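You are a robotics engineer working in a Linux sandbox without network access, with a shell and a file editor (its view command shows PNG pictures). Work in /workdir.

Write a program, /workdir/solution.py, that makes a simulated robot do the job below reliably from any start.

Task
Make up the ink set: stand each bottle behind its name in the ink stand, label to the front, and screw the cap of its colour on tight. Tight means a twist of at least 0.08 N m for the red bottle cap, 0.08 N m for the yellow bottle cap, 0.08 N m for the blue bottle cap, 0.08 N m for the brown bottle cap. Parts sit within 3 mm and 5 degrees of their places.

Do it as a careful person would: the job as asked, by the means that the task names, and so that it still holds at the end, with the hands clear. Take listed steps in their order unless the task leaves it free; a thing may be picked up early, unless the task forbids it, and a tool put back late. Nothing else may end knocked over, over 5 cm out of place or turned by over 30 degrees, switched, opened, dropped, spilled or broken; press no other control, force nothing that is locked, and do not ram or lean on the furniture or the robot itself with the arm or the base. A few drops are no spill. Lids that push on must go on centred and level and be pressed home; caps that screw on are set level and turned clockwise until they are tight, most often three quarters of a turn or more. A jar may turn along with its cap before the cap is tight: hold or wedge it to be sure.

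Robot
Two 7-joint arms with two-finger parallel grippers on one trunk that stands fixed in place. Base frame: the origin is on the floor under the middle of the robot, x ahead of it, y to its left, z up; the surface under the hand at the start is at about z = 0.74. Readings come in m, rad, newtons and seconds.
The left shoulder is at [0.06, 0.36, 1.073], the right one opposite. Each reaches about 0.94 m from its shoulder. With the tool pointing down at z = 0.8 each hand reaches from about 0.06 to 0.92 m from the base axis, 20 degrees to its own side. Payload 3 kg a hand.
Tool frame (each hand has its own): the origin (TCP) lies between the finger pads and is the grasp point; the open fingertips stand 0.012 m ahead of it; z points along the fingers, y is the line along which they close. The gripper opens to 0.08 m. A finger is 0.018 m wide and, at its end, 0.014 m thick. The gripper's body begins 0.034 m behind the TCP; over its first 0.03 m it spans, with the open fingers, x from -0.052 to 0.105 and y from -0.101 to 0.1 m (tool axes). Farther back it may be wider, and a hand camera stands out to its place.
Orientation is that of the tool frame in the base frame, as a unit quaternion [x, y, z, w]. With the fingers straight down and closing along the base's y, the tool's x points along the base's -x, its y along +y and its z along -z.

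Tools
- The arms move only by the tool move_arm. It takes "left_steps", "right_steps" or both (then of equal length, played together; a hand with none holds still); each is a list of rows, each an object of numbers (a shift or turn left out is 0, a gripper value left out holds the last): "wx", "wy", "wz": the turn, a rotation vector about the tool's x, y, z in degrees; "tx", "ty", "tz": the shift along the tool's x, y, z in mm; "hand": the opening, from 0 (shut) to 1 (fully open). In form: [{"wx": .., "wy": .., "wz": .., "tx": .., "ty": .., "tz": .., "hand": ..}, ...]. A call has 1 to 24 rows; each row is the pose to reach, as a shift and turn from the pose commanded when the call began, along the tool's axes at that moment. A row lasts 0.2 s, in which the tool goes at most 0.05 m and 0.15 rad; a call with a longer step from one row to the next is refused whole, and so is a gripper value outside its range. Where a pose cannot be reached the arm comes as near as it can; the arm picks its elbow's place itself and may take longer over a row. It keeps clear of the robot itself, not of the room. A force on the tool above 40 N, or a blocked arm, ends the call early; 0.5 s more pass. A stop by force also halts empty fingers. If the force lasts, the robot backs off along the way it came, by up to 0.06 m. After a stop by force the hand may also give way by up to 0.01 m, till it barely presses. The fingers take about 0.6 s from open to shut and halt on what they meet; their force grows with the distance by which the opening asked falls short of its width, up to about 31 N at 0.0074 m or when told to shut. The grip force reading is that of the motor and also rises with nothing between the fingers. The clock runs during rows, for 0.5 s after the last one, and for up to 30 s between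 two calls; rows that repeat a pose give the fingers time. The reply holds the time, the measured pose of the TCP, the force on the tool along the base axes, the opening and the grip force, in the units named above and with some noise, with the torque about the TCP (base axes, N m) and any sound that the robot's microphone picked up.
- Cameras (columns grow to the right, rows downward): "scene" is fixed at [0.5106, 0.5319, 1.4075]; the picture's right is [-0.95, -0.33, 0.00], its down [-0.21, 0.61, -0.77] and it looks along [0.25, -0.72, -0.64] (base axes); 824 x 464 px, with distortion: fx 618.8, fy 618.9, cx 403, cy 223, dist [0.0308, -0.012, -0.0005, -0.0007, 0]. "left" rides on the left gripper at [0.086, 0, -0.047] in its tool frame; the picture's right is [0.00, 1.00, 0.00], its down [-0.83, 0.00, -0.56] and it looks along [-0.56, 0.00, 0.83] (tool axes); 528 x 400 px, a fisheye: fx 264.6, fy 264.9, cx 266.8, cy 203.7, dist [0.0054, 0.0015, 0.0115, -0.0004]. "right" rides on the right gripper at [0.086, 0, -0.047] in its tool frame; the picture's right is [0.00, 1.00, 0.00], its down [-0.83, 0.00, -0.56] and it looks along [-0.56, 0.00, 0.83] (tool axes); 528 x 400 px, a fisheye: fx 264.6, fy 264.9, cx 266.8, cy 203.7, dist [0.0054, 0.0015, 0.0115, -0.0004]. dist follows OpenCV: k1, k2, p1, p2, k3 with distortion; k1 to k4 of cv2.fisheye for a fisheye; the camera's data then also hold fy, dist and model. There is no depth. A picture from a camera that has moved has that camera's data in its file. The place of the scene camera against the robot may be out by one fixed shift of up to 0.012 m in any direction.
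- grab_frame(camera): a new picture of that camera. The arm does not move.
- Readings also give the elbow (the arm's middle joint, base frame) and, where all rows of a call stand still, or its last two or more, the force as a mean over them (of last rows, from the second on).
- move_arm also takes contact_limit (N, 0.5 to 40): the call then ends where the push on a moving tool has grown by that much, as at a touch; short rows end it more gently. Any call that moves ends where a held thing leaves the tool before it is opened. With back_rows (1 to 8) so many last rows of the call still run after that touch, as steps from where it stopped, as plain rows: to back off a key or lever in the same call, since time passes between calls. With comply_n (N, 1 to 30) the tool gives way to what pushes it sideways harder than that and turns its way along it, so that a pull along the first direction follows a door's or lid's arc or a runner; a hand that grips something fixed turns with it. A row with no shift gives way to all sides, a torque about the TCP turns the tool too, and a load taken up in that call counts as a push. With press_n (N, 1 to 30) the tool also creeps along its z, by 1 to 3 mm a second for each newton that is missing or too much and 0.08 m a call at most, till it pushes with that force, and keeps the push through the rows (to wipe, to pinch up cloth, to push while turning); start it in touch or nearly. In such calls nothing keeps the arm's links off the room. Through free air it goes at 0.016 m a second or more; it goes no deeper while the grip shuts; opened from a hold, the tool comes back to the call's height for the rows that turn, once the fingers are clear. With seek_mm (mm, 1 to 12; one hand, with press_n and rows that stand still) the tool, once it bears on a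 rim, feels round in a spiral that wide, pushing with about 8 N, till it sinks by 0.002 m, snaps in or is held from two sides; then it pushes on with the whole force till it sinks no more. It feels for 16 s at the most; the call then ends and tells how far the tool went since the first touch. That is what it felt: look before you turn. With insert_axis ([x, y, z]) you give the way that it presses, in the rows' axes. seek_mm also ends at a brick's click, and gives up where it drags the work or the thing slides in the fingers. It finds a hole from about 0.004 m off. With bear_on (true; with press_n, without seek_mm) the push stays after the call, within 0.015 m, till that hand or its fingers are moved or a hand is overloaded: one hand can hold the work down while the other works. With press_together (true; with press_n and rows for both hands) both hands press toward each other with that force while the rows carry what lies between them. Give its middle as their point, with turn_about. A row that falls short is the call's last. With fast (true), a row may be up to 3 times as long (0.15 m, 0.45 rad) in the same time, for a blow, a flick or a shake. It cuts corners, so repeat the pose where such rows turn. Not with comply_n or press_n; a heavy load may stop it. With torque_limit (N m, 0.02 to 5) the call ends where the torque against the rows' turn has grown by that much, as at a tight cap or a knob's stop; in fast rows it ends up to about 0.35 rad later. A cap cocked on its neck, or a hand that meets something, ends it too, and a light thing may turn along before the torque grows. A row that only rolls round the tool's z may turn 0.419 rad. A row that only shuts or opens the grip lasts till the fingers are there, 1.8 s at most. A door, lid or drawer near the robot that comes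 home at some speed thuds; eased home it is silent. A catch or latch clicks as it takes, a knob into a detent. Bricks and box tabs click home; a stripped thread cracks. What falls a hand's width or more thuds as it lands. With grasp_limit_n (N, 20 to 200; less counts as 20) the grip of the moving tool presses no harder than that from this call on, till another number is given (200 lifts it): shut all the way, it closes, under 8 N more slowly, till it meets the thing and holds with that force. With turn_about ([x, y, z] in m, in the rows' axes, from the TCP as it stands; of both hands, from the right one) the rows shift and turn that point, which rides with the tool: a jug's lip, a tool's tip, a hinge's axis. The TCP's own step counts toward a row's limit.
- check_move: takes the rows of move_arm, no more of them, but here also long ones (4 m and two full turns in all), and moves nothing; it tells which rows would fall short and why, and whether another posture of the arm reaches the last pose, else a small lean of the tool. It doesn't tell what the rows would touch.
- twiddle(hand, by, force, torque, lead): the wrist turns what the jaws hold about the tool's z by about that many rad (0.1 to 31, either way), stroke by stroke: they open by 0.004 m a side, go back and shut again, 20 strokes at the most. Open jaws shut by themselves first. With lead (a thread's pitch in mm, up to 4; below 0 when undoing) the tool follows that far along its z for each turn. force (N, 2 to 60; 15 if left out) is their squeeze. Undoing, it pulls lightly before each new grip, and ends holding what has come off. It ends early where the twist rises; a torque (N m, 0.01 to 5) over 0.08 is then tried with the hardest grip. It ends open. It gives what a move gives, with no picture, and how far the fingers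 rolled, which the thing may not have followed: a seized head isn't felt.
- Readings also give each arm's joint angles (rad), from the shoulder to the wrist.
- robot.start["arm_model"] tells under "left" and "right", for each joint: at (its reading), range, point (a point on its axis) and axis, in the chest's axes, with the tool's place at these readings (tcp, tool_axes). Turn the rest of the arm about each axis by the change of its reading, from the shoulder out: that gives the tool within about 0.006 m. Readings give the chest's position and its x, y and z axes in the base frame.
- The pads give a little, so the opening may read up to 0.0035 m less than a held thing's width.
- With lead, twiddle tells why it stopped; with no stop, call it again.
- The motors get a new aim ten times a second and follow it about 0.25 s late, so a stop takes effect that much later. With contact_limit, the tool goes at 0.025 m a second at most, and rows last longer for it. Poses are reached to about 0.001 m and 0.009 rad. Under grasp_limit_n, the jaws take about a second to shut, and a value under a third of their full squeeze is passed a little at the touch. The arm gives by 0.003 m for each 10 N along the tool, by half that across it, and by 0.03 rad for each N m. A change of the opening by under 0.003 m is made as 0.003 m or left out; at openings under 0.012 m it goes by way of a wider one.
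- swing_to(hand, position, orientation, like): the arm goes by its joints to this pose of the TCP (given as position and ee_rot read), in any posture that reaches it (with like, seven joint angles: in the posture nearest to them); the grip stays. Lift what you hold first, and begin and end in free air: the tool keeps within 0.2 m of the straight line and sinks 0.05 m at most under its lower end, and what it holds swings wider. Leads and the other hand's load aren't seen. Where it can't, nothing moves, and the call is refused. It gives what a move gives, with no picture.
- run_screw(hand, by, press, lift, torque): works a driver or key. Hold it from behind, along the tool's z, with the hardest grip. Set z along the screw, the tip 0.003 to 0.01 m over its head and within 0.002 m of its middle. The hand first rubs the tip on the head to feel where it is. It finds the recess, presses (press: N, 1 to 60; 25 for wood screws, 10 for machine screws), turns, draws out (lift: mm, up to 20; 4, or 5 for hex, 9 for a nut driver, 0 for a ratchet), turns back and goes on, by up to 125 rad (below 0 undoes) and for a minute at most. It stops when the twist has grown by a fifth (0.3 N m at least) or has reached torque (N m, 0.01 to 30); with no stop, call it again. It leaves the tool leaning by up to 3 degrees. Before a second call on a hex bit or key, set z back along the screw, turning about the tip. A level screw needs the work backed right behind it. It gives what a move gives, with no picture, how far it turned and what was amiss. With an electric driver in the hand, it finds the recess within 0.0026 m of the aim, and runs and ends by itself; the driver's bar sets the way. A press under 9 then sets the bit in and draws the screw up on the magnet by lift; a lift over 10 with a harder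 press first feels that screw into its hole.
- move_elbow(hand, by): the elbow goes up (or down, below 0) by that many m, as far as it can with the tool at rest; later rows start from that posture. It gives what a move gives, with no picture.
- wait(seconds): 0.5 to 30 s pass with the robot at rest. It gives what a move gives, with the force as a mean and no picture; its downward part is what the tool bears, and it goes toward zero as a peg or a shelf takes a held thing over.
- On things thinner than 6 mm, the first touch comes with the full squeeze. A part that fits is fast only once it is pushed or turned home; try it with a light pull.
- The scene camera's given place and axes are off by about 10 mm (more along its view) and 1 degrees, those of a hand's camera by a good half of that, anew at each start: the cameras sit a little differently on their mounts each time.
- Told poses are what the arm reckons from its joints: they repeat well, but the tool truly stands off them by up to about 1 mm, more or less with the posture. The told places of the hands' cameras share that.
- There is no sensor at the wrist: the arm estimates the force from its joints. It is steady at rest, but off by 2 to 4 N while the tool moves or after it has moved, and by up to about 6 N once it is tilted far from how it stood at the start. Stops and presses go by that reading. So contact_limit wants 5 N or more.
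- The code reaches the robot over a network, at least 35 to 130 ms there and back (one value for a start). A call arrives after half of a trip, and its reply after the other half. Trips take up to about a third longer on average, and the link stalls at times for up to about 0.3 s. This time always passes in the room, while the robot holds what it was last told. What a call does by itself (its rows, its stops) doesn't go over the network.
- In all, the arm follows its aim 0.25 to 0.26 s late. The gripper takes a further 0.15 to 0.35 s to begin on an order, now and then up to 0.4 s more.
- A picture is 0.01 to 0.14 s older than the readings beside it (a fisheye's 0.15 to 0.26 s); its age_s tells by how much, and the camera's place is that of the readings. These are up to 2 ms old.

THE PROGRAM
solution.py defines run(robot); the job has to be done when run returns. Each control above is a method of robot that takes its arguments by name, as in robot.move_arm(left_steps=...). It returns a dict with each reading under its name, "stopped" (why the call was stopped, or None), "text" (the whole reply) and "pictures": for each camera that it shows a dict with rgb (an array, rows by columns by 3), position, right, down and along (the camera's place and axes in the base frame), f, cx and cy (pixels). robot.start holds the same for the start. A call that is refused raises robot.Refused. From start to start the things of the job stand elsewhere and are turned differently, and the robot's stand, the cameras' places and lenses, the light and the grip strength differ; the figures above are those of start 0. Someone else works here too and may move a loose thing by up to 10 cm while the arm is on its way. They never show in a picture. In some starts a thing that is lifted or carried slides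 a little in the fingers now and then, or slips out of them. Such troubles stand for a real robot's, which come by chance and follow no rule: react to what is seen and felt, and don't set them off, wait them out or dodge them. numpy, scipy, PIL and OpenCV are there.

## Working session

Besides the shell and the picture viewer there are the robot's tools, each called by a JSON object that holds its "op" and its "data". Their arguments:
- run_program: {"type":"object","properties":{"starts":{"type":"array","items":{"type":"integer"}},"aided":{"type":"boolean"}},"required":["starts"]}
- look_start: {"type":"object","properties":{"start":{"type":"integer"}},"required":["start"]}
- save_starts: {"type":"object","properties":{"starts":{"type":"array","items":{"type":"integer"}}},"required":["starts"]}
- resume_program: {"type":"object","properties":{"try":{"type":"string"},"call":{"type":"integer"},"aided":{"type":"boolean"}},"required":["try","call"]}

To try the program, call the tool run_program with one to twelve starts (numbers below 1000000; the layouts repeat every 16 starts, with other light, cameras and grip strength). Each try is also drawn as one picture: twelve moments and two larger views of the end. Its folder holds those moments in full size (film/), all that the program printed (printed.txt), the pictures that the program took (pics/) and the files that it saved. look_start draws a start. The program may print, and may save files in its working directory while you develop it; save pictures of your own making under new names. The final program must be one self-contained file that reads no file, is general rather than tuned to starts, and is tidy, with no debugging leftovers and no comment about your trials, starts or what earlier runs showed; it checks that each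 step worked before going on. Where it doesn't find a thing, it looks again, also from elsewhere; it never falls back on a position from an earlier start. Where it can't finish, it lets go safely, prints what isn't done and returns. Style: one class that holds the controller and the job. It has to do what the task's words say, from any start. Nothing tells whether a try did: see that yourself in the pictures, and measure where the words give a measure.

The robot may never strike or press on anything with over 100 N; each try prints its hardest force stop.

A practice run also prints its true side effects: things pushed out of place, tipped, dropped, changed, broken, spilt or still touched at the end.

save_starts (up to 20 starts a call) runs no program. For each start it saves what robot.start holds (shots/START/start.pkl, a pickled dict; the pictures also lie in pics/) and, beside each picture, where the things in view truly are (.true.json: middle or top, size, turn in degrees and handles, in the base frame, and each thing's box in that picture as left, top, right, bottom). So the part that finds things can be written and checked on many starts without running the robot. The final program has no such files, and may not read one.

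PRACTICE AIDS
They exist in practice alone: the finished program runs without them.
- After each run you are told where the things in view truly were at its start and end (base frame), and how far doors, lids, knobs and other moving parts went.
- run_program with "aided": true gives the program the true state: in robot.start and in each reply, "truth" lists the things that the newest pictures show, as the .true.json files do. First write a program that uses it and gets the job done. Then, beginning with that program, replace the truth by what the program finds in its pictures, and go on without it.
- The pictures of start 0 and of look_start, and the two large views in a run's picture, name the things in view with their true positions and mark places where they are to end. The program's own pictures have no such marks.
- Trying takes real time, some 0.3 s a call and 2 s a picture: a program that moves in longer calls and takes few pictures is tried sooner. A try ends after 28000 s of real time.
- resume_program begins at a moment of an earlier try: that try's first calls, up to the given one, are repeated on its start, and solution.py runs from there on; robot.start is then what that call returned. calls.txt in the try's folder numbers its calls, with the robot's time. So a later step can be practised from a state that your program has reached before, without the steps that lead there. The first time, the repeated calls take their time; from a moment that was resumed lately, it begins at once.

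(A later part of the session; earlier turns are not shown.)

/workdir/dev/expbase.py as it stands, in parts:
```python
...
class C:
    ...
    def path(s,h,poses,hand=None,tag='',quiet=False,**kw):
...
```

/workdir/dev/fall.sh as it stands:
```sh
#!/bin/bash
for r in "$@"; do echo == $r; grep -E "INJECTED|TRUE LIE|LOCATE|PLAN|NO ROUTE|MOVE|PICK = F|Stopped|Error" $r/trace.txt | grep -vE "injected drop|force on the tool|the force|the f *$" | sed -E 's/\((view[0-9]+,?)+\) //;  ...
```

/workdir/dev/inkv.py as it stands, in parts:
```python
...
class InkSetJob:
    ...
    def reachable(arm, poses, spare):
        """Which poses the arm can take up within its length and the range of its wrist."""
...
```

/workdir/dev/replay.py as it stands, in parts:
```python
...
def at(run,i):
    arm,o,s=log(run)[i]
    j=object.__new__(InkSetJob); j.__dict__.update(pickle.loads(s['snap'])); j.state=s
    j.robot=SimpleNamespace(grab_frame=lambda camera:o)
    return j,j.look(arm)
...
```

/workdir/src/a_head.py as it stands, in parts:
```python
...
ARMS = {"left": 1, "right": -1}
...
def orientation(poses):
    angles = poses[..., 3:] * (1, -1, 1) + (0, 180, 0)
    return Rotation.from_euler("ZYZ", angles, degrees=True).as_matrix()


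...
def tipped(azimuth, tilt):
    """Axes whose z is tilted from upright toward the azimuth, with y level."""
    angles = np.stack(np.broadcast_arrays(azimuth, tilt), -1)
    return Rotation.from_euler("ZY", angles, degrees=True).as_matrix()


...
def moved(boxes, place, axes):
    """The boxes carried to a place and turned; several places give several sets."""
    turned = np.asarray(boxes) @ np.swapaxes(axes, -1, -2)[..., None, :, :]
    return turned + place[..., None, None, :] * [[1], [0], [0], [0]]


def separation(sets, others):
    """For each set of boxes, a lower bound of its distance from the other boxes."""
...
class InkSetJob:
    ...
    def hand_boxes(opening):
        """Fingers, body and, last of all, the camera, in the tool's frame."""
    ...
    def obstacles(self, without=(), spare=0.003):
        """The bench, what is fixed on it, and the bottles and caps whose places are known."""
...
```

{"op": "run_program", "data": {"starts": [300,316,332,312,313,314,315,317,318,319,320,321]}}

```text
start 300: the program ran to its end; ended at 1274 s after 909 calls; force stops 0; side effects: none; picture: runs/030_start300/film.png
truly, at the start (base frame, m): madder ink bottle middle [0.72, 0.286, 0.775], turned -82.0 degrees; weld ink bottle middle [0.784, 0.037, 0.775], turned 145.0 degrees; woad ink bottle middle [0.706, 0.167, 0.775], turned 29.0 degrees; walnut ink bottle middle [0.82, 0.186, 0.775], turned -58.0 degrees; red bottle cap middle [0.698, -0.221, 0.748], turned -116.0 degrees; yellow bottle cap middle [0.825, -0.143, 0.748], turned -105.0 degrees; blue bottle cap middle [0.702, -0.061, 0.748], turned -105.0 degrees; brown bottle cap middle [0.809, -0.09, 0.748], turned -110.0 degrees
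truly, at the end (base frame, m): madder ink bottle middle [0.88, 0.109, 0.783], turned -92.0 degrees; weld ink bottle middle [0.88, 0.057, 0.783], turned -91.0 degrees; woad ink bottle middle [0.88, 0.005, 0.783], turned -92.0 degrees; walnut ink bottle middle [0.88, -0.047, 0.783], turned -91.0 degrees; red bottle cap middle [0.88, 0.109, 0.813], turned -99.0 degrees; yellow bottle cap middle [0.88, 0.057, 0.813], turned -109.0 degrees; blue bottle cap middle [0.88, 0.005, 0.813], turned -109.0 degrees; brown bottle cap middle [0.88, -0.047, 0.813], turned -71.0 degrees; grooved cheek middle [0.71, -0.635, 0.75], turned -90.0 degrees; brush yoke middle [0.77, 0.47, 0.745], turned -87.0 degrees; grooved cheek middle [0.758, -0.635, 0.75], turned 90.0 degrees
{'SLID ': 1, 'TRUE SLIDE': 0, 'DROPPED': 1, 'NO ROUTE': 0, 'NOT SEEN': 0, 'PICK = False': 0, 'LOOK_FROM': 3, 'LOWER': 12, 'TURN_OVER': 0} The ink set is made up.

start 316: the program ran to its end; ended at 1271 s after 911 calls; force stops 0; side effects: none; picture: runs/030_start316/film.png
truly, at the start (base frame, m): madder ink bottle middle [0.72, 0.286, 0.775], turned -82.0 degrees; weld ink bottle middle [0.784, 0.037, 0.775], turned 145.0 degrees; woad ink bottle middle [0.706, 0.167, 0.775], turned 29.0 degrees; walnut ink bottle middle [0.82, 0.186, 0.775], turned -58.0 degrees; red bottle cap middle [0.698, -0.221, 0.748], turned -116.0 degrees; yellow bottle cap middle [0.825, -0.143, 0.748], turned -105.0 degrees; blue bottle cap middle [0.702, -0.061, 0.748], turned -105.0 degrees; brown bottle cap middle [0.809, -0.09, 0.748], turned -110.0 degrees; brush yoke middle [0.77, 0.47, 0.745], turned -87.0 degrees
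truly, at the end (base frame, m): madder ink bottle middle [0.88, 0.108, 0.783], turned -90.0 degrees; weld ink bottle middle [0.88, 0.056, 0.783], turned -92.0 degrees; woad ink bottle middle [0.88, 0.004, 0.783], turned -92.0 degrees; walnut ink bottle middle [0.88, -0.048, 0.783], turned -91.0 degrees; red bottle cap middle [0.88, 0.108, 0.813], turned -96.0 degrees; yellow bottle cap middle [0.88, 0.056, 0.813], turned -88.0 degrees; blue bottle cap middle [0.88, 0.004, 0.813], turned -117.0 degrees; brown bottle cap middle [0.88, -0.048, 0.813], turned -71.0 degrees; grooved cheek middle [0.71, -0.635, 0.75], turned -90.0 degrees; brush yoke middle [0.77, 0.47, 0.745], turned -87.0 degrees; grooved cheek middle [0.758, -0.635, 0.75], turned 90.0 degrees
{'SLID ': 0, 'TRUE SLIDE': 0, 'DROPPED': 0, 'NO ROUTE': 0, 'NOT SEEN': 0, 'PICK = False': 0, 'LOOK_FROM': 2, 'LOWER': 14, 'TURN_OVER': 0} The ink set is made up.

start 332: the program ran to its end; ended at 1359 s after 906 calls; force stops 0; side effects: none; picture: runs/030_start332/film.png
truly, at the start (base frame, m): madder ink bottle middle [0.72, 0.285, 0.775], turned -82.0 degrees; weld ink bottle middle [0.784, 0.037, 0.775], turned 145.0 degrees; woad ink bottle middle [0.706, 0.166, 0.775], turned 29.0 degrees; walnut ink bottle middle [0.82, 0.186, 0.775], turned -58.0 degrees; red bottle cap middle [0.698, -0.221, 0.748], turned -116.0 degrees; yellow bottle cap middle [0.825, -0.144, 0.748], turned -105.0 degrees; blue bottle cap middle [0.702, -0.061, 0.748], turned -105.0 degrees; brown bottle cap middle [0.809, -0.09, 0.748], turned -110.0 degrees; brush yoke middle [0.77, 0.47, 0.745], turned -87.0 degrees; pine brush head middle [0.9, 0.378, 0.786], turned -90.0 degrees; hemp brush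 head middle [0.9, 0.419, 0.786], turned -90.0 degrees; flax brush head middle [0.9, 0.46, 0.786], turned -90.0 degrees; heather brush head middle [0.9, 0.501, 0.786], turned -90.0 degrees
truly, at the end (base frame, m): madder ink bottle middle [0.88, 0.108, 0.783], turned -92.0 degrees; weld ink bottle middle [0.88, 0.055, 0.783], turned -91.0 degrees; woad ink bottle middle [0.88, 0.004, 0.783], turned -92.0 degrees; walnut ink bottle middle [0.88, -0.048, 0.783], turned -92.0 degrees; red bottle cap middle [0.88, 0.108, 0.813], turned -98.0 degrees; yellow bottle cap middle [0.88, 0.055, 0.813], turned -107.0 degrees; blue bottle cap middle [0.88, 0.004, 0.813], turned -112.0 degrees; brown bottle cap middle [0.88, -0.048, 0.813], turned -62.0 degrees; grooved cheek middle [0.71, -0.635, 0.75], turned -90.0 degrees; brush yoke middle [0.77, 0.47, 0.745], turned -87.0 degrees; grooved cheek middle [0.758, -0.635, 0.75], turned 90.0 degrees
{'SLID ': 0, 'TRUE SLIDE': 0, 'DROPPED': 2, 'NO ROUTE': 0, 'NOT SEEN': 0, 'PICK = False': 0, 'LOOK_FROM': 2, 'LOWER': 13, 'TURN_OVER': 0} The ink set is made up.

start 312: the program ran to its end; ended at 886 s after 524 calls; force stops 0; side effects: none; picture: runs/030_start312/film.png
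truly, at the start (base frame, m): madder ink bottle middle [0.601, 0.28, 0.775], turned -64.0 degrees; weld ink bottle middle [0.619, 0.034, 0.775], turned -90.0 degrees; woad ink bottle middle [0.707, 0.152, 0.775], turned -158.0 degrees; walnut ink bottle middle [0.678, 0.302, 0.775], turned -113.0 degrees; red bottle cap middle [0.674, -0.159, 0.748], turned -79.0 degrees; yellow bottle cap middle [0.697, 0.016, 0.748], turned 152.0 degrees; blue bottle cap middle [0.817, -0.134, 0.748], turned -107.0 degrees; brown bottle cap middle [0.645, -0.066, 0.748], turned -60.0 degrees; mould divider middle [0.74, -0.515, 0.75], turned -87.0 degrees; ink stand middle [0.78, 0.08, 0.754], turned -90.0 degrees; mould divider middle [0.74, -0.562, 0.75], turned -92.0 degrees; grooved cheek middle [0.61, -0.585, 0.75], turned -90.0 degrees; grooved cheek middle [0.658, -0.585, 0.75], turned 90.0 degrees; pine brush head middle [0.8, 0.428, 0.786], turned -90.0 degrees; brush yoke middle [0.67, 0.52, 0.745], turned -87.0 degrees
truly, at the end (base frame, m): madder ink bottle middle [0.78, 0.158, 0.783], turned -92.0 degrees; weld ink bottle middle [0.78, 0.106, 0.783], turned -92.0 degrees; woad ink bottle middle [0.78, 0.054, 0.783], turned -92.0 degrees; walnut ink bottle middle [0.78, 0.002, 0.783], turned -92.0 degrees; red bottle cap middle [0.78, 0.158, 0.813], turned -61.0 degrees; yellow bottle cap middle [0.78, 0.106, 0.813], turned 131.0 degrees; blue bottle cap middle [0.78, 0.054, 0.813], turned -99.0 degrees; brown bottle cap middle [0.78, 0.002, 0.813], turned -62.0 degrees; grooved cheek middle [0.61, -0.585, 0.75], turned -90.0 degrees; brush yoke middle [0.67, 0.52, 0.745], turned -87.0 degrees; grooved cheek middle [0.658, -0.585, 0.75], turned 90.0 degrees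; mould divider middle [0.74, -0.515, 0.75], turned -87.0 degrees; mould divider middle [0.74, -0.562, 0.75], turned -92.0 degrees; hemp brush head middle [0.8, 0.469, 0.786], turned -90.0 degrees; flax brush head middle [0.8, 0.51, 0.786], turned -90.0 degrees; pine brush head middle [0.8, 0.428, 0.786], turned -90.0 degrees
{'SLID ': 0, 'TRUE SLIDE': 0, 'DROPPED': 1, 'NO ROUTE': 0, 'NOT SEEN': 0, 'PICK = False': 0, 'LOOK_FROM': 10, 'LOWER': 8, 'TURN_OVER': 0} The ink set is made up.

start 313: the program ran to its end; ended at 795 s after 449 calls; force stops 0; side effects: none; picture: runs/030_start313/film.png
truly, at the start (base frame, m): madder ink bottle middle [0.738, 0.264, 0.775], turned 104.0 degrees; weld ink bottle middle [0.594, 0.071, 0.775], turned -171.0 degrees; woad ink bottle middle [0.586, 0.157, 0.775], turned -71.0 degrees; walnut ink bottle middle [0.729, 0.185, 0.775], turned -138.0 degrees; red bottle cap middle [0.54, -0.23, 0.748], turned -81.0 degrees; yellow bottle cap middle [0.622, -0.065, 0.748], turned 94.0 degrees; blue bottle cap middle [0.691, -0.271, 0.748], turned -46.0 degrees; brown bottle cap middle [0.57, -0.108, 0.748], turned -76.0 degrees; pine brush head middle [0.75, 0.328, 0.786], turned -90.0 degrees; hemp brush head middle [0.75, 0.369, 0.786], turned -90.0 degrees; flax brush head middle [0.75, 0.41, 0.786], turned -90.0 degrees; ink stand middle [0.73, -0.02, 0.754], turned -90.0 degrees; brush yoke middle [0.62, 0.42, 0.745], turned -87.0 degrees; heather brush head middle [0.75, 0.451, 0.786], turned -90.0 degrees; ink set leaflet middle [0.91, -0.001, 0.873], turned -82.0 degrees; rush brush head middle [0.75, 0.492, 0.786], turned -90.0 degrees
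truly, at the end (base frame, m): madder ink bottle middle [0.73, 0.058, 0.783], turned -92.0 degrees; weld ink bottle middle [0.73, 0.006, 0.783], turned -92.0 degrees; woad ink bottle middle [0.73, -0.046, 0.783], turned -92.0 degrees; walnut ink bottle middle [0.73, -0.098, 0.783], turned -92.0 degrees; red bottle cap middle [0.73, 0.058, 0.813], turned -73.0 degrees; yellow bottle cap middle [0.73, 0.006, 0.813], turned 101.0 degrees; blue bottle cap middle [0.73, -0.046, 0.813], turned -29.0 degrees; brown bottle cap middle [0.73, -0.098, 0.813], turned -88.0 degrees; brush yoke middle [0.62, 0.42, 0.745], turned -87.0 degrees; rush brush head middle [0.75, 0.492, 0.786], turned -90.0 degrees; heather brush head middle [0.75, 0.451, 0.786], turned -90.0 degrees; flax brush head middle [0.75, 0.41, 0.786], turned -90.0 degrees; grooved cheek middle [0.56, -0.685, 0.75], turned -90.0 degrees; hemp brush head middle [0.75, 0.369, 0.786], turned -90.0 degrees; grooved cheek middle [0.608, -0.685, 0.75], turned 90.0 degrees; mould divider middle [0.69, -0.615, 0.75], turned -87.0 degrees
{'SLID ': 0, 'TRUE SLIDE': 0, 'DROPPED': 0, 'NO ROUTE': 0, 'NOT SEEN': 0, 'PICK = False': 0, 'LOOK_FROM': 5, 'LOWER': 9, 'TURN_OVER': 0} The ink set is made up.

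start 314: the program ran to its end; ended at 795 s after 444 calls; force stops 0; side effects: none; picture: runs/030_start314/film.png
truly, at the start (base frame, m): madder ink bottle middle [0.735, 0.281, 0.775], turned -71.0 degrees; weld ink bottle middle [0.674, -0.01, 0.775], turned -103.0 degrees; woad ink bottle middle [0.65, 0.148, 0.775], turned 40.0 degrees; walnut ink bottle middle [0.82, 0.23, 0.775], turned -90.0 degrees; red bottle cap middle [0.6, -0.161, 0.748], turned -115.0 degrees; yellow bottle cap middle [0.692, -0.146, 0.748], turned 71.0 degrees; blue bottle cap middle [0.752, -0.259, 0.748], turned -95.0 degrees; brown bottle cap middle [0.644, -0.218, 0.748], turned -64.0 degrees; ink stand middle [0.78, -0.02, 0.754], turned -90.0 degrees; pine brush head middle [0.8, 0.328, 0.786], turned -90.0 degrees; brush yoke middle [0.67, 0.42, 0.745], turned -87.0 degrees
truly, at the end (base frame, m): madder ink bottle middle [0.78, 0.058, 0.783], turned -92.0 degrees; weld ink bottle middle [0.78, 0.006, 0.783], turned -91.0 degrees; woad ink bottle middle [0.78, -0.046, 0.783], turned -92.0 degrees; walnut ink bottle middle [0.78, -0.098, 0.783], turned -92.0 degrees; red bottle cap middle [0.78, 0.058, 0.813], turned -97.0 degrees; yellow bottle cap middle [0.78, 0.006, 0.813], turned 79.0 degrees; blue bottle cap middle [0.78, -0.046, 0.813], turned -87.0 degrees; brown bottle cap middle [0.78, -0.098, 0.813], turned -56.0 degrees; brush yoke middle [0.67, 0.42, 0.745], turned -87.0 degrees; grooved cheek middle [0.61, -0.685, 0.75], turned -90.0 degrees; grooved cheek middle [0.658, -0.685, 0.75], turned 90.0 degrees; rush brush head middle [0.8, 0.492, 0.786], turned -90.0 degrees; heather brush head middle [0.8, 0.451, 0.786], turned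 -90.0 degrees; flax brush head middle [0.8, 0.41, 0.786], turned -90.0 degrees; mould divider middle [0.74, -0.615, 0.75], turned -87.0 degrees; hemp brush head middle [0.8, 0.369, 0.786], turned -90.0 degrees
{'SLID ': 0, 'TRUE SLIDE': 0, 'DROPPED': 0, 'NO ROUTE': 0, 'NOT SEEN': 0, 'PICK = False': 1, 'LOOK_FROM': 4, 'LOWER': 9, 'TURN_OVER': 0} The ink set is made up.

start 315: the program ran to its end; ended at 780 s after 449 calls; force stops 0; side effects: none; picture: runs/030_start315/film.png
truly, at the start (base frame, m): madder ink bottle middle [0.692, 0.36, 0.775], turned -110.0 degrees; weld ink bottle middle [0.7, 0.142, 0.775], turned 102.0 degrees; woad ink bottle middle [0.66, 0.254, 0.775], turned -92.0 degrees; walnut ink bottle middle [0.724, 0.25, 0.775], turned -108.0 degrees; red bottle cap middle [0.64, -0.197, 0.748], turned -86.0 degrees; yellow bottle cap middle [0.665, 0.038, 0.748], turned -65.0 degrees; blue bottle cap middle [0.721, -0.121, 0.748], turned -122.0 degrees; brown bottle cap middle [0.627, -0.022, 0.748], turned -94.0 degrees; brush yoke middle [0.67, 0.52, 0.745], turned -87.0 degrees; pine brush head middle [0.8, 0.428, 0.786], turned -90.0 degrees; hemp brush head middle [0.8, 0.469, 0.786], turned -90.0 degrees; ink stand middle [0.78, 0.08, 0.754], turned -90.0 degrees; flax brush head middle [0.8, 0.51, 0.786], turned -90.0 degrees; heather brush head middle [0.8, 0.551, 0.786], turned -90.0 degrees; rush brush head middle [0.8, 0.592, 0.786], turned -90.0 degrees; mould divider middle [0.74, -0.515, 0.75], turned -87.0 degrees
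truly, at the end (base frame, m): madder ink bottle middle [0.78, 0.158, 0.783], turned -91.0 degrees; weld ink bottle middle [0.78, 0.106, 0.783], turned -92.0 degrees; woad ink bottle middle [0.78, 0.054, 0.783], turned -92.0 degrees; walnut ink bottle middle [0.78, 0.002, 0.783], turned -92.0 degrees; red bottle cap middle [0.78, 0.158, 0.813], turned -67.0 degrees; yellow bottle cap middle [0.78, 0.106, 0.813], turned -68.0 degrees; blue bottle cap middle [0.78, 0.054, 0.813], turned -113.0 degrees; brown bottle cap middle [0.78, 0.002, 0.813], turned -96.0 degrees; grooved cheek middle [0.61, -0.585, 0.75], turned -90.0 degrees; brush yoke middle [0.67, 0.52, 0.745], turned -87.0 degrees; grooved cheek middle [0.658, -0.585, 0.75], turned 90.0 degrees; mould divider middle [0.74, -0.515, 0.75], turned -87.0 degrees; mould divider middle [0.74, -0.562, 0.75], turned -92.0 degrees; hemp brush head middle [0.8, 0.469, 0.786], turned -90.0 degrees; flax brush head middle [0.8, 0.51, 0.786], turned -90.0 degrees; pine brush head middle [0.8, 0.428, 0.786], turned -90.0 degrees
{'SLID ': 0, 'TRUE SLIDE': 0, 'DROPPED': 0, 'NO ROUTE': 0, 'NOT SEEN': 0, 'PICK = False': 0, 'LOOK_FROM': 6, 'LOWER': 11, 'TURN_OVER': 0} The ink set is made up.

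start 317: the program ran to its end; ended at 1049 s after 567 calls; force stops 0; side effects: none; picture: runs/030_start317/film.png
truly, at the start (base frame, m): madder ink bottle middle [0.605, 0.345, 0.775], turned 37.0 degrees; weld ink bottle middle [0.55, 0.034, 0.775], turned -122.0 degrees; woad ink bottle middle [0.631, 0.199, 0.775], turned -122.0 degrees; walnut ink bottle middle [0.734, 0.272, 0.775], turned -107.0 degrees; red bottle cap middle [0.629, -0.177, 0.748], turned -53.0 degrees; yellow bottle cap middle [0.627, 0.054, 0.748], turned 144.0 degrees; blue bottle cap middle [0.659, -0.037, 0.748], turned -118.0 degrees; brown bottle cap middle [0.561, -0.094, 0.748], turned -116.0 degrees; pine brush head middle [0.75, 0.428, 0.786], turned -90.0 degrees; hemp brush head middle [0.75, 0.469, 0.786], turned -90.0 degrees; brush yoke middle [0.62, 0.52, 0.745], turned -87.0 degrees; ink stand middle [0.73, 0.08, 0.754], turned -90.0 degrees; flax brush head middle [0.75, 0.51, 0.786], turned -90.0 degrees; heather brush head middle [0.75, 0.551, 0.786], turned -90.0 degrees
truly, at the end (base frame, m): madder ink bottle middle [0.73, 0.159, 0.783], turned -92.0 degrees; weld ink bottle middle [0.73, 0.107, 0.783], turned -92.0 degrees; woad ink bottle middle [0.73, 0.055, 0.783], turned -91.0 degrees; walnut ink bottle middle [0.73, 0.003, 0.783], turned -92.0 degrees; red bottle cap middle [0.73, 0.159, 0.813], turned -35.0 degrees; yellow bottle cap middle [0.73, 0.107, 0.813], turned 131.0 degrees; blue bottle cap middle [0.73, 0.055, 0.813], turned -110.0 degrees; brown bottle cap middle [0.73, 0.003, 0.813], turned -117.0 degrees; grooved cheek middle [0.56, -0.585, 0.75], turned -90.0 degrees; brush yoke middle [0.62, 0.52,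 0.745], turned -87.0 degrees; grooved cheek middle [0.608, -0.585, 0.75], turned 90.0 degrees; mould divider middle [0.69, -0.515, 0.75], turned -87.0 degrees; hemp brush head middle [0.75, 0.469, 0.786], turned -90.0 degrees; flax brush head middle [0.75, 0.51, 0.786], turned -90.0 degrees; mould divider middle [0.69, -0.562, 0.75], turned -92.0 degrees; pine brush head middle [0.75, 0.428, 0.786], turned -90.0 degrees
{'SLID ': 1, 'TRUE SLIDE': 0, 'DROPPED': 1, 'NO ROUTE': 0, 'NOT SEEN': 0, 'PICK = False': 0, 'LOOK_FROM': 19, 'LOWER': 14, 'TURN_OVER': 2} The ink set is made up.

start 318: the program ran to its end; ended at 921 s after 540 calls; force stops 0; side effects: none; picture: runs/030_start318/film.png
truly, at the start (base frame, m): madder ink bottle middle [0.653, 0.148, 0.775], turned -67.0 degrees; weld ink bottle middle [0.667, -0.013, 0.775], turned -16.0 degrees; woad ink bottle middle [0.711, 0.051, 0.775], turned -68.0 degrees; walnut ink bottle middle [0.751, 0.16, 0.775], turned -98.0 degrees; red bottle cap middle [0.621, -0.232, 0.748], turned 45.0 degrees; yellow bottle cap middle [0.709, -0.091, 0.748], turned -24.0 degrees; blue bottle cap middle [0.65, -0.161, 0.748], turned 116.0 degrees; brown bottle cap middle [0.702, -0.299, 0.748], turned -114.0 degrees; pine brush head middle [0.8, 0.278, 0.786], turned -90.0 degrees; brush yoke middle [0.67, 0.37, 0.745], turned -87.0 degrees; hemp brush head middle [0.8, 0.319, 0.786], turned -90.0 degrees; flax brush head middle [0.8, 0.36, 0.786], turned -90.0 degrees; heather brush head middle [0.8, 0.401, 0.786], turned -90.0 degrees; ink stand middle [0.78, -0.07, 0.754], turned -90.0 degrees; rush brush head middle [0.8, 0.442, 0.786], turned -90.0 degrees
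truly, at the end (base frame, m): madder ink bottle middle [0.78, 0.009, 0.783], turned -92.0 degrees; weld ink bottle middle [0.78, -0.043, 0.783], turned -92.0 degrees; woad ink bottle middle [0.78, -0.095, 0.783], turned -92.0 degrees; walnut ink bottle middle [0.78, -0.147, 0.783], turned -92.0 degrees; red bottle cap middle [0.78, 0.009, 0.813], turned 64.0 degrees; yellow bottle cap middle [0.78, -0.043, 0.813], turned -6.0 degrees; blue bottle cap middle [0.78, -0.095, 0.813], turned 115.0 degrees; brown bottle cap middle [0.78, -0.147, 0.813], turned -107.0 degrees; brush yoke middle [0.67, 0.37, 0.745], turned -87.0 degrees; rush brush head middle [0.8, 0.442, 0.786], turned -90.0 degrees; heather brush head middle [0.8, 0.401, 0.786], turned -90.0 degrees; grooved cheek middle [0.61, -0.735, 0.75], turned -90.0 degrees; flax brush head middle [0.8, 0.36, 0.786], turned -90.0 degrees; grooved cheek middle [0.658, -0.735, 0.75], turned 90.0 degrees; mould divider middle [0.74, -0.665, 0.75], turned -87.0 degrees; hemp brush head middle [0.8, 0.319, 0.786], turned -90.0 degrees
{'SLID ': 0, 'TRUE SLIDE': 0, 'DROPPED': 0, 'NO ROUTE': 0, 'NOT SEEN': 0, 'PICK = False': 0, 'LOOK_FROM': 2, 'LOWER': 11, 'TURN_OVER': 0} The ink set is made up.

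start 319: the program ran to its end; ended at 1207 s after 692 calls; force stops 0; side effects: none; picture: runs/030_start319/film.png
truly, at the start (base frame, m): madder ink bottle middle [0.702, 0.283, 0.775], turned -79.0 degrees; weld ink bottle middle [0.668, -0.006, 0.775], turned -117.0 degrees; woad ink bottle middle [0.693, 0.126, 0.775], turned -90.0 degrees; walnut ink bottle middle [0.758, 0.215, 0.775], turned -85.0 degrees; red bottle cap middle [0.598, -0.081, 0.748], turned -87.0 degrees; yellow bottle cap middle [0.603, -0.014, 0.748], turned 153.0 degrees; blue bottle cap middle [0.714, -0.09, 0.748], turned -50.0 degrees; brown bottle cap middle [0.737, -0.174, 0.748], turned -125.0 degrees; pine brush head middle [0.8, 0.378, 0.786], turned -90.0 degrees; hemp brush head middle [0.8, 0.419, 0.786], turned -90.0 degrees; brush yoke middle [0.67, 0.47, 0.745], turned -87.0 degrees; flax brush head middle [0.8, 0.46, 0.786], turned -90.0 degrees; heather brush head middle [0.8, 0.501, 0.786], turned -90.0 degrees; ink stand middle [0.78, 0.03, 0.754], turned -90.0 degrees; rush brush head middle [0.8, 0.542, 0.786], turned -90.0 degrees; ink set leaflet middle [0.95, 0.142, 0.873], turned -87.0 degrees
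truly, at the end (base frame, m): madder ink bottle middle [0.78, 0.108, 0.783], turned -92.0 degrees; weld ink bottle middle [0.658, 0.093, 0.758], turned 85.0 degrees; woad ink bottle middle [0.78, 0.004, 0.783], turned -92.0 degrees; walnut ink bottle middle [0.78, -0.048, 0.783], turned -92.0 degrees; red bottle cap middle [0.78, 0.108, 0.813], turned -69.0 degrees; yellow bottle cap middle [0.603, -0.014, 0.748], turned 153.0 degrees; blue bottle cap middle [0.78, 0.004, 0.813], turned -22.0 degrees; brown bottle cap middle [0.78, -0.048, 0.813], turned -127.0 degrees; brush yoke middle [0.67, 0.47, 0.745], turned -87.0 degrees; grooved cheek middle [0.61, -0.635, 0.75], turned -90.0 degrees; grooved cheek middle [0.658, -0.635, 0.75], turned 90.0 degrees; mould divider middle [0.74, -0.565, 0.75], turned -87.0 degrees; flax brush head middle [0.8, 0.46, 0.786], turned -90.0 degrees; heather brush head middle [0.8, 0.501, 0.786], turned -90.0 degrees; hemp brush head middle [0.8, 0.419, 0.786], turned -90.0 degrees; rush brush head middle [0.8, 0.542, 0.786], turned -90.0 degrees
{'SLID ': 1, 'TRUE SLIDE': 0, 'DROPPED': 1, 'NO ROUTE': 0, 'NOT SEEN': 0, 'PICK = False': 5, 'LOOK_FROM': 115, 'LOWER': 6, 'TURN_OVER': 0} Not done: the yellow bottle is not in its pocket; the yellow cap is not screwed on tight

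start 320: the program ran to its end; ended at 1057 s after 611 calls; force stops 0; side effects: none; picture: runs/030_start320/film.png
truly, at the start (base frame, m): madder ink bottle middle [0.744, 0.178, 0.775], turned -94.0 degrees; weld ink bottle middle [0.694, -0.018, 0.775], turned 112.0 degrees; woad ink bottle middle [0.675, 0.059, 0.775], turned -84.0 degrees; walnut ink bottle middle [0.821, 0.181, 0.775], turned 19.0 degrees; red bottle cap middle [0.698, -0.299, 0.748], turned -114.0 degrees; yellow bottle cap middle [0.702, -0.152, 0.748], turned 76.0 degrees; blue bottle cap middle [0.78, -0.23, 0.748], turned -58.0 degrees; brown bottle cap middle [0.753, -0.144, 0.748], turned -75.0 degrees; brush yoke middle [0.72, 0.37, 0.745], turned -87.0 degrees
truly, at the end (base frame, m): madder ink bottle middle [0.83, 0.009, 0.783], turned -92.0 degrees; weld ink bottle middle [0.83, -0.043, 0.783], turned -92.0 degrees; woad ink bottle middle [0.83, -0.095, 0.783], turned -92.0 degrees; walnut ink bottle middle [0.83, -0.147, 0.783], turned -92.0 degrees; red bottle cap middle [0.83, 0.009, 0.813], turned -95.0 degrees; yellow bottle cap middle [0.83, -0.043, 0.813], turned 74.0 degrees; blue bottle cap middle [0.83, -0.095, 0.813], turned -69.0 degrees; brown bottle cap middle [0.83, -0.147, 0.813], turned -57.0 degrees; brush yoke middle [0.72, 0.37, 0.745], turned -87.0 degrees; grooved cheek middle [0.66, -0.735, 0.75], turned -90.0 degrees; rush brush head middle [0.85, 0.442, 0.786], turned -90.0 degrees; heather brush head middle [0.85, 0.401, 0.786], turned -90.0 degrees; grooved cheek middle [0.708, -0.735, 0.75], turned 90.0 degrees
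{'SLID ': 1, 'TRUE SLIDE': 0, 'DROPPED': 1, 'NO ROUTE': 0, 'NOT SEEN': 0, 'PICK = False': 0, 'LOOK_FROM': 10, 'LOWER': 10, 'TURN_OVER': 0} The ink set is made up.

start 321: the program ran to its end; ended at 756 s after 432 calls; force stops 0; side effects: none; picture: runs/030_start321/film.png
truly, at the start (base frame, m): madder ink bottle middle [0.656, 0.204, 0.775], turned -70.0 degrees; weld ink bottle middle [0.659, 0.025, 0.775], turned -104.0 degrees; woad ink bottle middle [0.635, 0.12, 0.775], turned -73.0 degrees; walnut ink bottle middle [0.712, 0.109, 0.775], turned -77.0 degrees; red bottle cap middle [0.55, -0.241, 0.748], turned -66.0 degrees; yellow bottle cap middle [0.622, -0.162, 0.748], turned -98.0 degrees; blue bottle cap middle [0.709, -0.253, 0.748], turned -107.0 degrees; brown bottle cap middle [0.661, -0.208, 0.748], turned -91.0 degrees; pine brush head middle [0.75, 0.278, 0.786], turned -90.0 degrees; hemp brush head middle [0.75, 0.319, 0.786], turned -90.0 degrees; flax brush head middle [0.75, 0.36, 0.786], turned -90.0 degrees; heather brush head middle [0.75, 0.401, 0.786], turned -90.0 degrees; brush yoke middle [0.62, 0.37, 0.745], turned -87.0 degrees; rush brush head middle [0.75, 0.442, 0.786], turned -90.0 degrees; ink set leaflet middle [0.893, -0.029, 0.873], turned -94.0 degrees; ink stand middle [0.73, -0.07, 0.754], turned -90.0 degrees
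truly, at the end (base frame, m): madder ink bottle middle [0.73, 0.009, 0.783], turned -92.0 degrees; weld ink bottle middle [0.73, -0.043, 0.783], turned -92.0 degrees; woad ink bottle middle [0.73, -0.095, 0.783], turned -92.0 degrees; walnut ink bottle middle [0.73, -0.147, 0.783], turned -92.0 degrees; red bottle cap middle [0.73, 0.009, 0.813], turned -50.0 degrees; yellow bottle cap middle [0.73, -0.043, 0.813], turned -92.0 degrees; blue bottle cap middle [0.73, -0.095, 0.813], turned -128.0 degrees; brown bottle cap middle [0.73, -0.147, 0.813], turned -82.0 degrees; brush yoke middle [0.62, 0.37, 0.745], turned -87.0 degrees; rush brush head middle [0.75, 0.442, 0.786], turned -90.0 degrees; heather brush head middle [0.75, 0.401, 0.786], turned -90.0 degrees; flax brush head middle [0.75, 0.36, 0.786], turned -90.0 degrees; hemp brush head middle [0.75, 0.319, 0.786], turned -90.0 degrees; grooved cheek middle [0.56, -0.735, 0.75], turned -90.0 degrees; mould divider middle [0.69, -0.665, 0.75], turned -87.0 degrees; grooved cheek middle [0.608, -0.735, 0.75], turned 90.0 degrees
{'SLID ': 1, 'TRUE SLIDE': 0, 'DROPPED': 0, 'NO ROUTE': 0, 'NOT SEEN': 0, 'PICK = False': 0, 'LOOK_FROM': 3, 'LOWER': 9, 'TURN_OVER': 0} The ink set is made up.
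```

```bash
cd /workdir && for r in runs/027_start308 runs/030_start{300,332,312,317,319,320}; do echo == $r; grep -B4 -A2 -E "DROPPED" $r/trace.txt | cut -c1-200 | grep -vE "^ *[0-9.]+ +measure"; done
```

```text
== runs/027_start308
 223.6  PICK = True 
 226.2  MOVE left False [780.5 103.9 854.9 -29.6  14.7   0. ] err [-109.   138.7   -0.1] [-0.1 -0.4 -0.3] F [1.5, -0.1, -0.1] Tz -0.09 op 0.0 stopped in row 4 (left hand): the held thing left the tool
 226.2  DROPPED blue bottle [671.5 242.6 854.8 -29.8  15.    0. ] 0.0
 228.7  NOTE view40 blue bottle None -> [679.5 272.6 740. ] 4.5243
 228.7  RECOVER blue bottle = None 
== runs/030_start300
 141.5  PICK = True 
 144.6  MOVE left False [879.4  56.9 855.8 -29.9  26.8   0. ] err [-42.6  -2.1   0.2] [-0.2 -0.1  0.2] F [-0.8, 0.5, -0.1] Tz 0.04 op 0.0 stopped in row 6 (left hand): the held thing left the tool; th
 144.6  DROPPED yellow bottle [836.8  54.8 856.  -29.8  26.9   0. ] 0.0
 147.1  NOTE view24 yellow bottle None -> [801.6  53.3 740. ] None
 147.1  RECOVER yellow bottle = None 
== runs/030_start332
 141.4  PICK = True 
 143.8  MOVE left False [880.7  56.4 855.9 -30.4  27.    0. ] err [-108.2   -5.3    0.4] [ 0.2 -0.1  0.7] F [-0.2, 1.2, -0.9] Tz -0.09 op 0.0 stopped in row 3 (left hand): the held thing left the tool
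 143.8  DROPPED yellow bottle [772.5  51.1 856.3 -29.7  27.    0. ] 0.0
 146.5  NOTE view24 yellow bottle None -> [761.8  51.3 740. ] 5.4780
 146.5  RECOVER yellow bottle = None 
--
 169.0  PLAN (blue bottle,brown bottle) = plan(blue bottle left spot [705.8 167.6 808.5  89.2   0.    0. ] -> [779.9  89.5 808.5 -29.7   0.    0. ]) cpu 0.3
 182.6  PICK = True 
 183.8  DROPPED blue bottle [706.1 166.5 820.5  89.2   0.    0. ] 0.0008
 186.3  NOTE view33 blue bottle None -> [716.1 166.5 740. ] 122.2433
 186.3  RECOVER blue bottle = None 
== runs/030_start312
 113.7  PICK = True 
 117.4  MOVE left False [779.7 105.7 852.6   0.7   0.2   0. ] err [-51.2 -14.8   0. ] [-0.3 -0.1  0.2] F [-0.1, 1.4, 1.1] Tz 0.08 op 0.0 stopped in row 10 (left hand): the held thing left the tool; th
 117.4  DROPPED yellow bottle [728.5  90.9 852.6   0.7   0.2   0. ] 0.0
 119.9  NOTE view21 yellow bottle None -> [700.7  78.7 740. ] None
 119.9  RECOVER yellow bottle = None 
== runs/030_start317
 217.9  PICK = True 
 220.5  MOVE left False [729.7 157.  853.8 -20.    8.2   0. ] err [-110.2   23.8    0.4] [-0.1  0.   0.1] F [-0.3, 1.3, 0.7] Tz -0.05 op 0.0 stopped in row 5 (left hand): the held thing left the tool;
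 220.5  DROPPED red bottle [619.5 180.8 854.2 -20.    8.    0. ] 0.0
 225.3   LOOK_FROM left [619.5 180.8 910.  -17.8   0.    0. ] = view38 
 229.3   LOOK_FROM left [619.5 180.8 910.   72.2   0.    0. ] = view39 
== runs/030_start319
  91.7  PICK = True 
  95.0  MOVE left False [780.2  56.3 852.3  -0.   -0.1   0. ] err [-119.5    8.    -0.4] [ -0.    0.3 -12.3] F [-0.1, -0.9, 0.6] Tz 0.0 op 0.0 stopped in row 7 (left hand): the held thing left the too
  95.0  DROPPED yellow bottle [660.7  64.3 851.9 -12.1  -0.    0. ] 0.0
  99.6   LOOK_FROM left [660.7  64.3 910.  -26.2   0.    0. ] = view17 
 103.6   LOOK_FROM left [660.7  64.3 910.   63.8   0.    0. ] = view18 
== runs/030_start320
 130.7  PICK = True 
 133.7  MOVE right False [829.9 -95.6 854.4   0.    8.2   0. ] err [-117.7  155.4   -0.5] [0.  0.  2.8] F [-1.2, 0.1, 0.9] Tz 0.09 op 0.0 stopped in row 5 (right hand): the held thing left the tool; t
 133.7  DROPPED blue bottle [712.2  59.8 853.9   3.    8.1   0. ] 0.0
 136.4  NOTE view21 blue bottle None -> [682.5  65.8 740. ] None
 136.4  RECOVER blue bottle = None 
```

```bash
cd /workdir && N=40 W=190 dev/fall.sh runs/030_start319 runs/030_start317
```

```text
== runs/030_start319
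 82 PLAN (red,yellow,blue,brown) = plan(yellow left home
 95 MOVE left False [780 56 852 -0. -0 0. ] err [-119 8. -0] [ -0. 0 -12] F [-0, -0, 0] Tz 0 op 0 stopped in row 7 (left hand): the held thing left the tool; the comman 
 114 TRUE LIE yellow [17, 18, 19, 20] []
 114 LOCATE_FALLEN yellow [660 64 851] = ([653 57 756],az 83 tilt 88)
 114 RIGHT None
 211 PLAN (red,yellow,blue,brown) = plan(blue left home
 244 PLAN (red,yellow,brown) = plan(brown left home
 273 PLAN (red,yellow) = plan(red left home
 303 PLAN (yellow) = plan(yellow left spot
 309 PICK = False 
 328 TRUE LIE yellow [63, 64, 65, 66] []
 328 LOCATE_FALLEN yellow [660 64 851] = ([655 57 757],az 85 tilt 88)
 328 RIGHT None
 427 PLAN (yellow) = plan(yellow left spot
 440 PICK = False 
 458 TRUE LIE yellow [94, 95, 96, 97] []
 458 LOCATE_FALLEN yellow [660 64 851] = ([654. 57 757],az 84 tilt 88)
 458 RIGHT None
 558 PLAN (yellow) = plan(yellow left spot
 571 PICK = False 
 589 TRUE LIE yellow [125, 126, 127, 128] []
 589 LOCATE_FALLEN yellow [660 64 851] = ([651 57 759],az 81 tilt 90)
 589 RIGHT None
 689 PLAN (yellow) = plan(yellow left spot
 701 PICK = False 
 703 PLAN (red cap,blue cap,brown cap) = plan(red cap left
 731 PLAN_STROKES red cap = (left,[780 108 821 40. 0. 0. ],[780 108 820 -80. 0. 0. ]) 
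 863 PLAN (blue cap,brown cap) = plan(blue cap right
 877 PICK = False 
 878 PLAN (blue cap,brown cap) = plan(brown cap right
 902 PLAN_STROKES brown cap = (right,[780 -47 821 80. 0. 0. ],[780 -47 820 -40. 0. 0. ]) 
1066 PLAN (blue cap) = plan(blue cap right
1093 PLAN_STROKES blue cap = (right,[780 4 822 90. 8. 0. ],[780 4 821 -30. 8. 0. ]) 
== runs/030_start317
 93 PLAN (red,yellow,blue,brown) = plan(yellow left home
 122 PLAN (red,blue,brown) = plan(blue left home
 150 PLAN (red,brown) = plan(brown left home
 182 PLAN (red) = plan(red left spot
 208 PLAN (red) = plan(red left home
 220 MOVE left False [729 157. 853 -20. 8 0. ] err [-110 23 0] [-0 0. 0] F [-0, 1, 0] Tz -0.05 op 0 stopped in row 5 (left hand): the held thing left the tool; the comman 
 240 TRUE LIE red [38, 39, 40, 41] []
 240 LOCATE_FALLEN red [619 180 854] = ([637 209 759],az -8 tilt 80)
 267 TRUE LIE red [42, 43, 44, 45] []
 267 LOCATE_FALLEN red [692 201 769] = ([638 211 754],az -10 tilt 75)
 267 RIGHT turn(left [678 204 765 -9 0. 180. ] -> [623 219 758. 0. 15. 0. ])
 326 TRUE LIE red [46, 47, 48, 49] []
 326 LOCATE_FALLEN red [623 219 787] = ([665 219 758],az -180 tilt 90)
 326 RIGHT turn(right [ 592 219. 758 0 45. -180. ] -> [630 219 813. 30. 45. 0. ])
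 386 PLAN (red) = plan(red left home
 415 PLAN (red cap,yellow cap,blue cap,brown cap) = plan(yellow cap left
 441 PLAN_STROKES yellow cap = (left,[729 105 821 40. 0. 0. ],[729 105 820 -80. 0. 0. ]) 
 548 PLAN (red cap,blue cap,brown cap) = plan(blue cap right
 585 PLAN_STROKES blue cap = (right,[730 53 821 90. 0. 0. ],[730 53 820 -30. 0. 0. ]) 
 704 PLAN (red cap,brown cap) = plan(brown cap right
 733 PLAN_STROKES brown cap = (right,[730 2 821 90. 0. 0. ],[730 2 820 -30. 0. 0. ]) 
 827 PLAN (red cap) = plan(red cap left
 866 PLAN_STROKES red cap = (left,[730 158 821 40. 0. 0. ],[730 158 820 -80. 0. 0. ]) 
```

```bash
cd /workdir && grep -h PLAN_RIGHTING runs/030_start319/trace.txt runs/030_start317/trace.txt | cut -c1-200; cat /tmp/v.py; python /tmp/v.py 030_start319 63 64 65 66
```

```text
 114.4   PLAN_RIGHTING yellow bottle ([653.2  57.6 756.9],az 83 tilt 88) = None cpu 5.1
 328.4   PLAN_RIGHTING yellow bottle ([655.4  57.5 757.5],az 85 tilt 88) = None cpu 7.6
 458.7   PLAN_RIGHTING yellow bottle ([654.   57.6 757.1],az 84 tilt 88) = None cpu 8.1
 589.5   PLAN_RIGHTING yellow bottle ([651.4  57.3 759.9],az 81 tilt 90) = None cpu 8.1
 267.5   PLAN_RIGHTING red bottle ([638.7 211.1 754.2],az -10 tilt 75) = turn(left [678.7 204.2 765.2  -9.8   0.  180. ] -> [623.1 219.3 758.    0.   15.    0. ]) cpu 0.5
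 326.1   PLAN_RIGHTING red bottle ([665.9 219.3 758.6],az -180 tilt 90) = turn(right [ 592.9  219.   758.6    0.2   45.  -180. ] -> [630.1 219.3 813.   30.   45.    0. ]) cpu 0.1
import sys; sys.path.insert(0,'dev')
from replay import *
run=sys.argv[1]
tiles=[]
for i in map(int,sys.argv[2:]):
    j,v=at(run,i); tiles.append(Image.fromarray(v.rgb.astype(np.uint8)).rotate(180))
sheet(tiles,3)
```

View /workdir/pics/m.png

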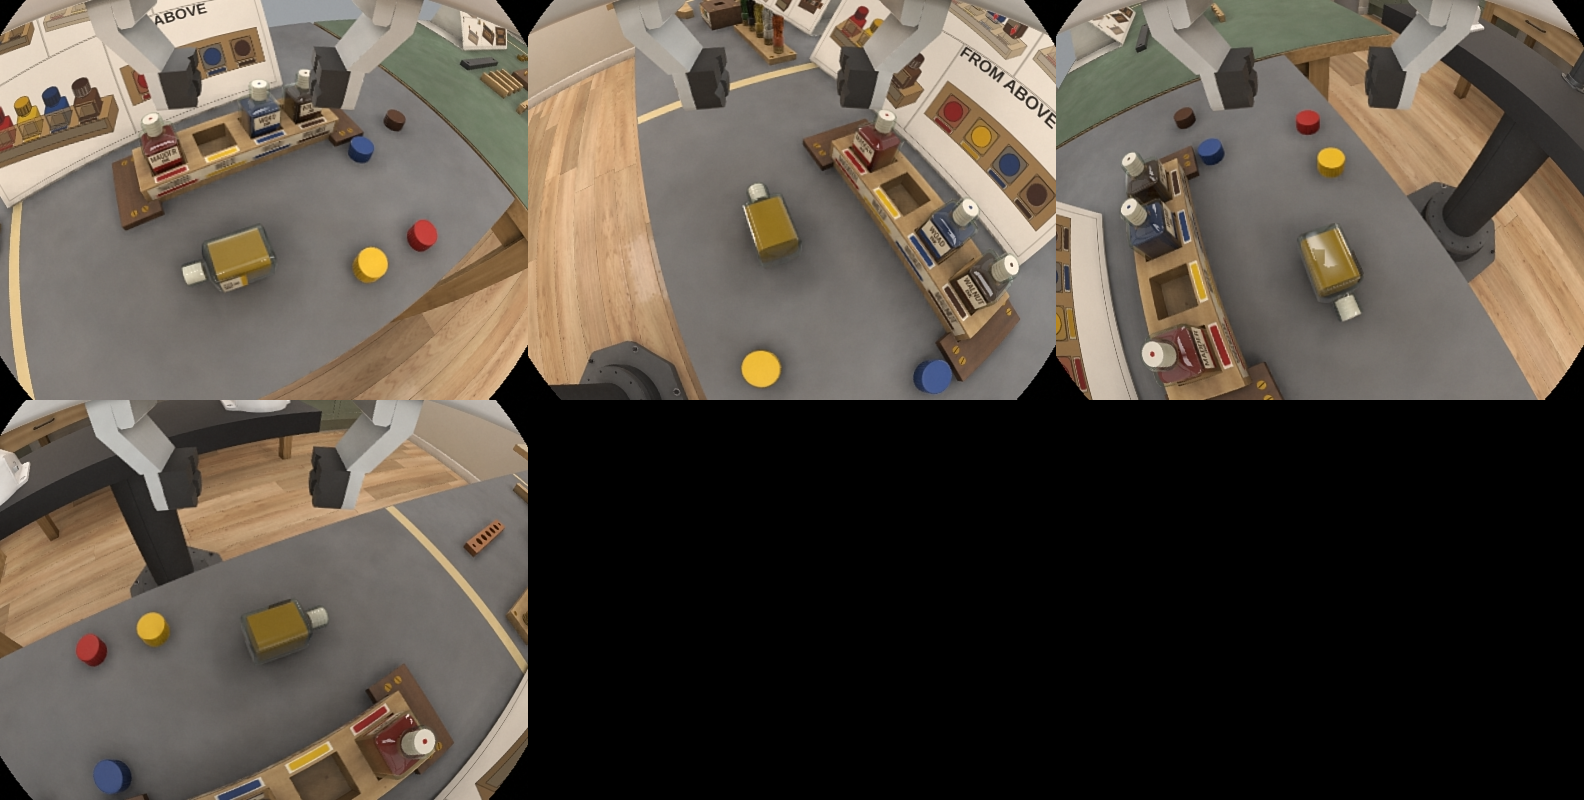

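```bash
cd /workdir && cat > /tmp/p.py <<'E'
import sys; sys.path.insert(0,'dev')
from replay import *
j,v=at('030_start319',66)
lie=(np.array([.6554,.0575,.7575]),tipped(85,88))
for arm in ARMS:
    for az in (85,-95):
      for d in (0.034,0.042,0.05):
        p=np.array([[*(lie[0]+d*lie[1][:,2]),az,0,0]])
        sets=moved(j.hand_boxes(0.05),p[:,:3],orientation(p)); ob=j.obstacles()
        s=np.array([[separation(sets[:,[a]],ob[[b]])[0] for b in range(len(ob))] for a in range(8)])
        a,b=np.unravel_index(s.argmin(),s.shape)
        print(arm,az,d,j.reachable(arm,p,1),round(s.min()*1000,1),'hand box',a,'obstacle at',ob[b,0])
E
python /tmp/p.py
```

```text
left 85 0.034 [False] -0.0 hand box 6 obstacle at [0.78 0.11 0.78]
left 85 0.042 [False] -0.0 hand box 6 obstacle at [0.78 0.11 0.78]
left 85 0.05 [ True] -0.0 hand box 6 obstacle at [0.78 0.11 0.78]
left -95 0.034 [ True] -0.0 hand box 6 obstacle at [0.78 0.11 0.78]
left -95 0.042 [ True] -0.0 hand box 6 obstacle at [0.78 0.11 0.78]
left -95 0.05 [ True] -0.0 hand box 6 obstacle at [0.78 0.11 0.78]
right 85 0.034 [ True] -0.0 hand box 6 obstacle at [0.78 0.11 0.78]
right 85 0.042 [ True] -0.0 hand box 6 obstacle at [0.78 0.11 0.78]
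right 85 0.05 [ True] -0.0 hand box 6 obstacle at [0.78 0.11 0.78]
right -95 0.034 [False] -0.0 hand box 6 obstacle at [0.78 0.11 0.78]
right -95 0.042 [False] -0.0 hand box 6 obstacle at [0.78 0.11 0.78]
right -95 0.05 [False] -0.0 hand box 6 obstacle at [0.78 0.11 0.78]
```

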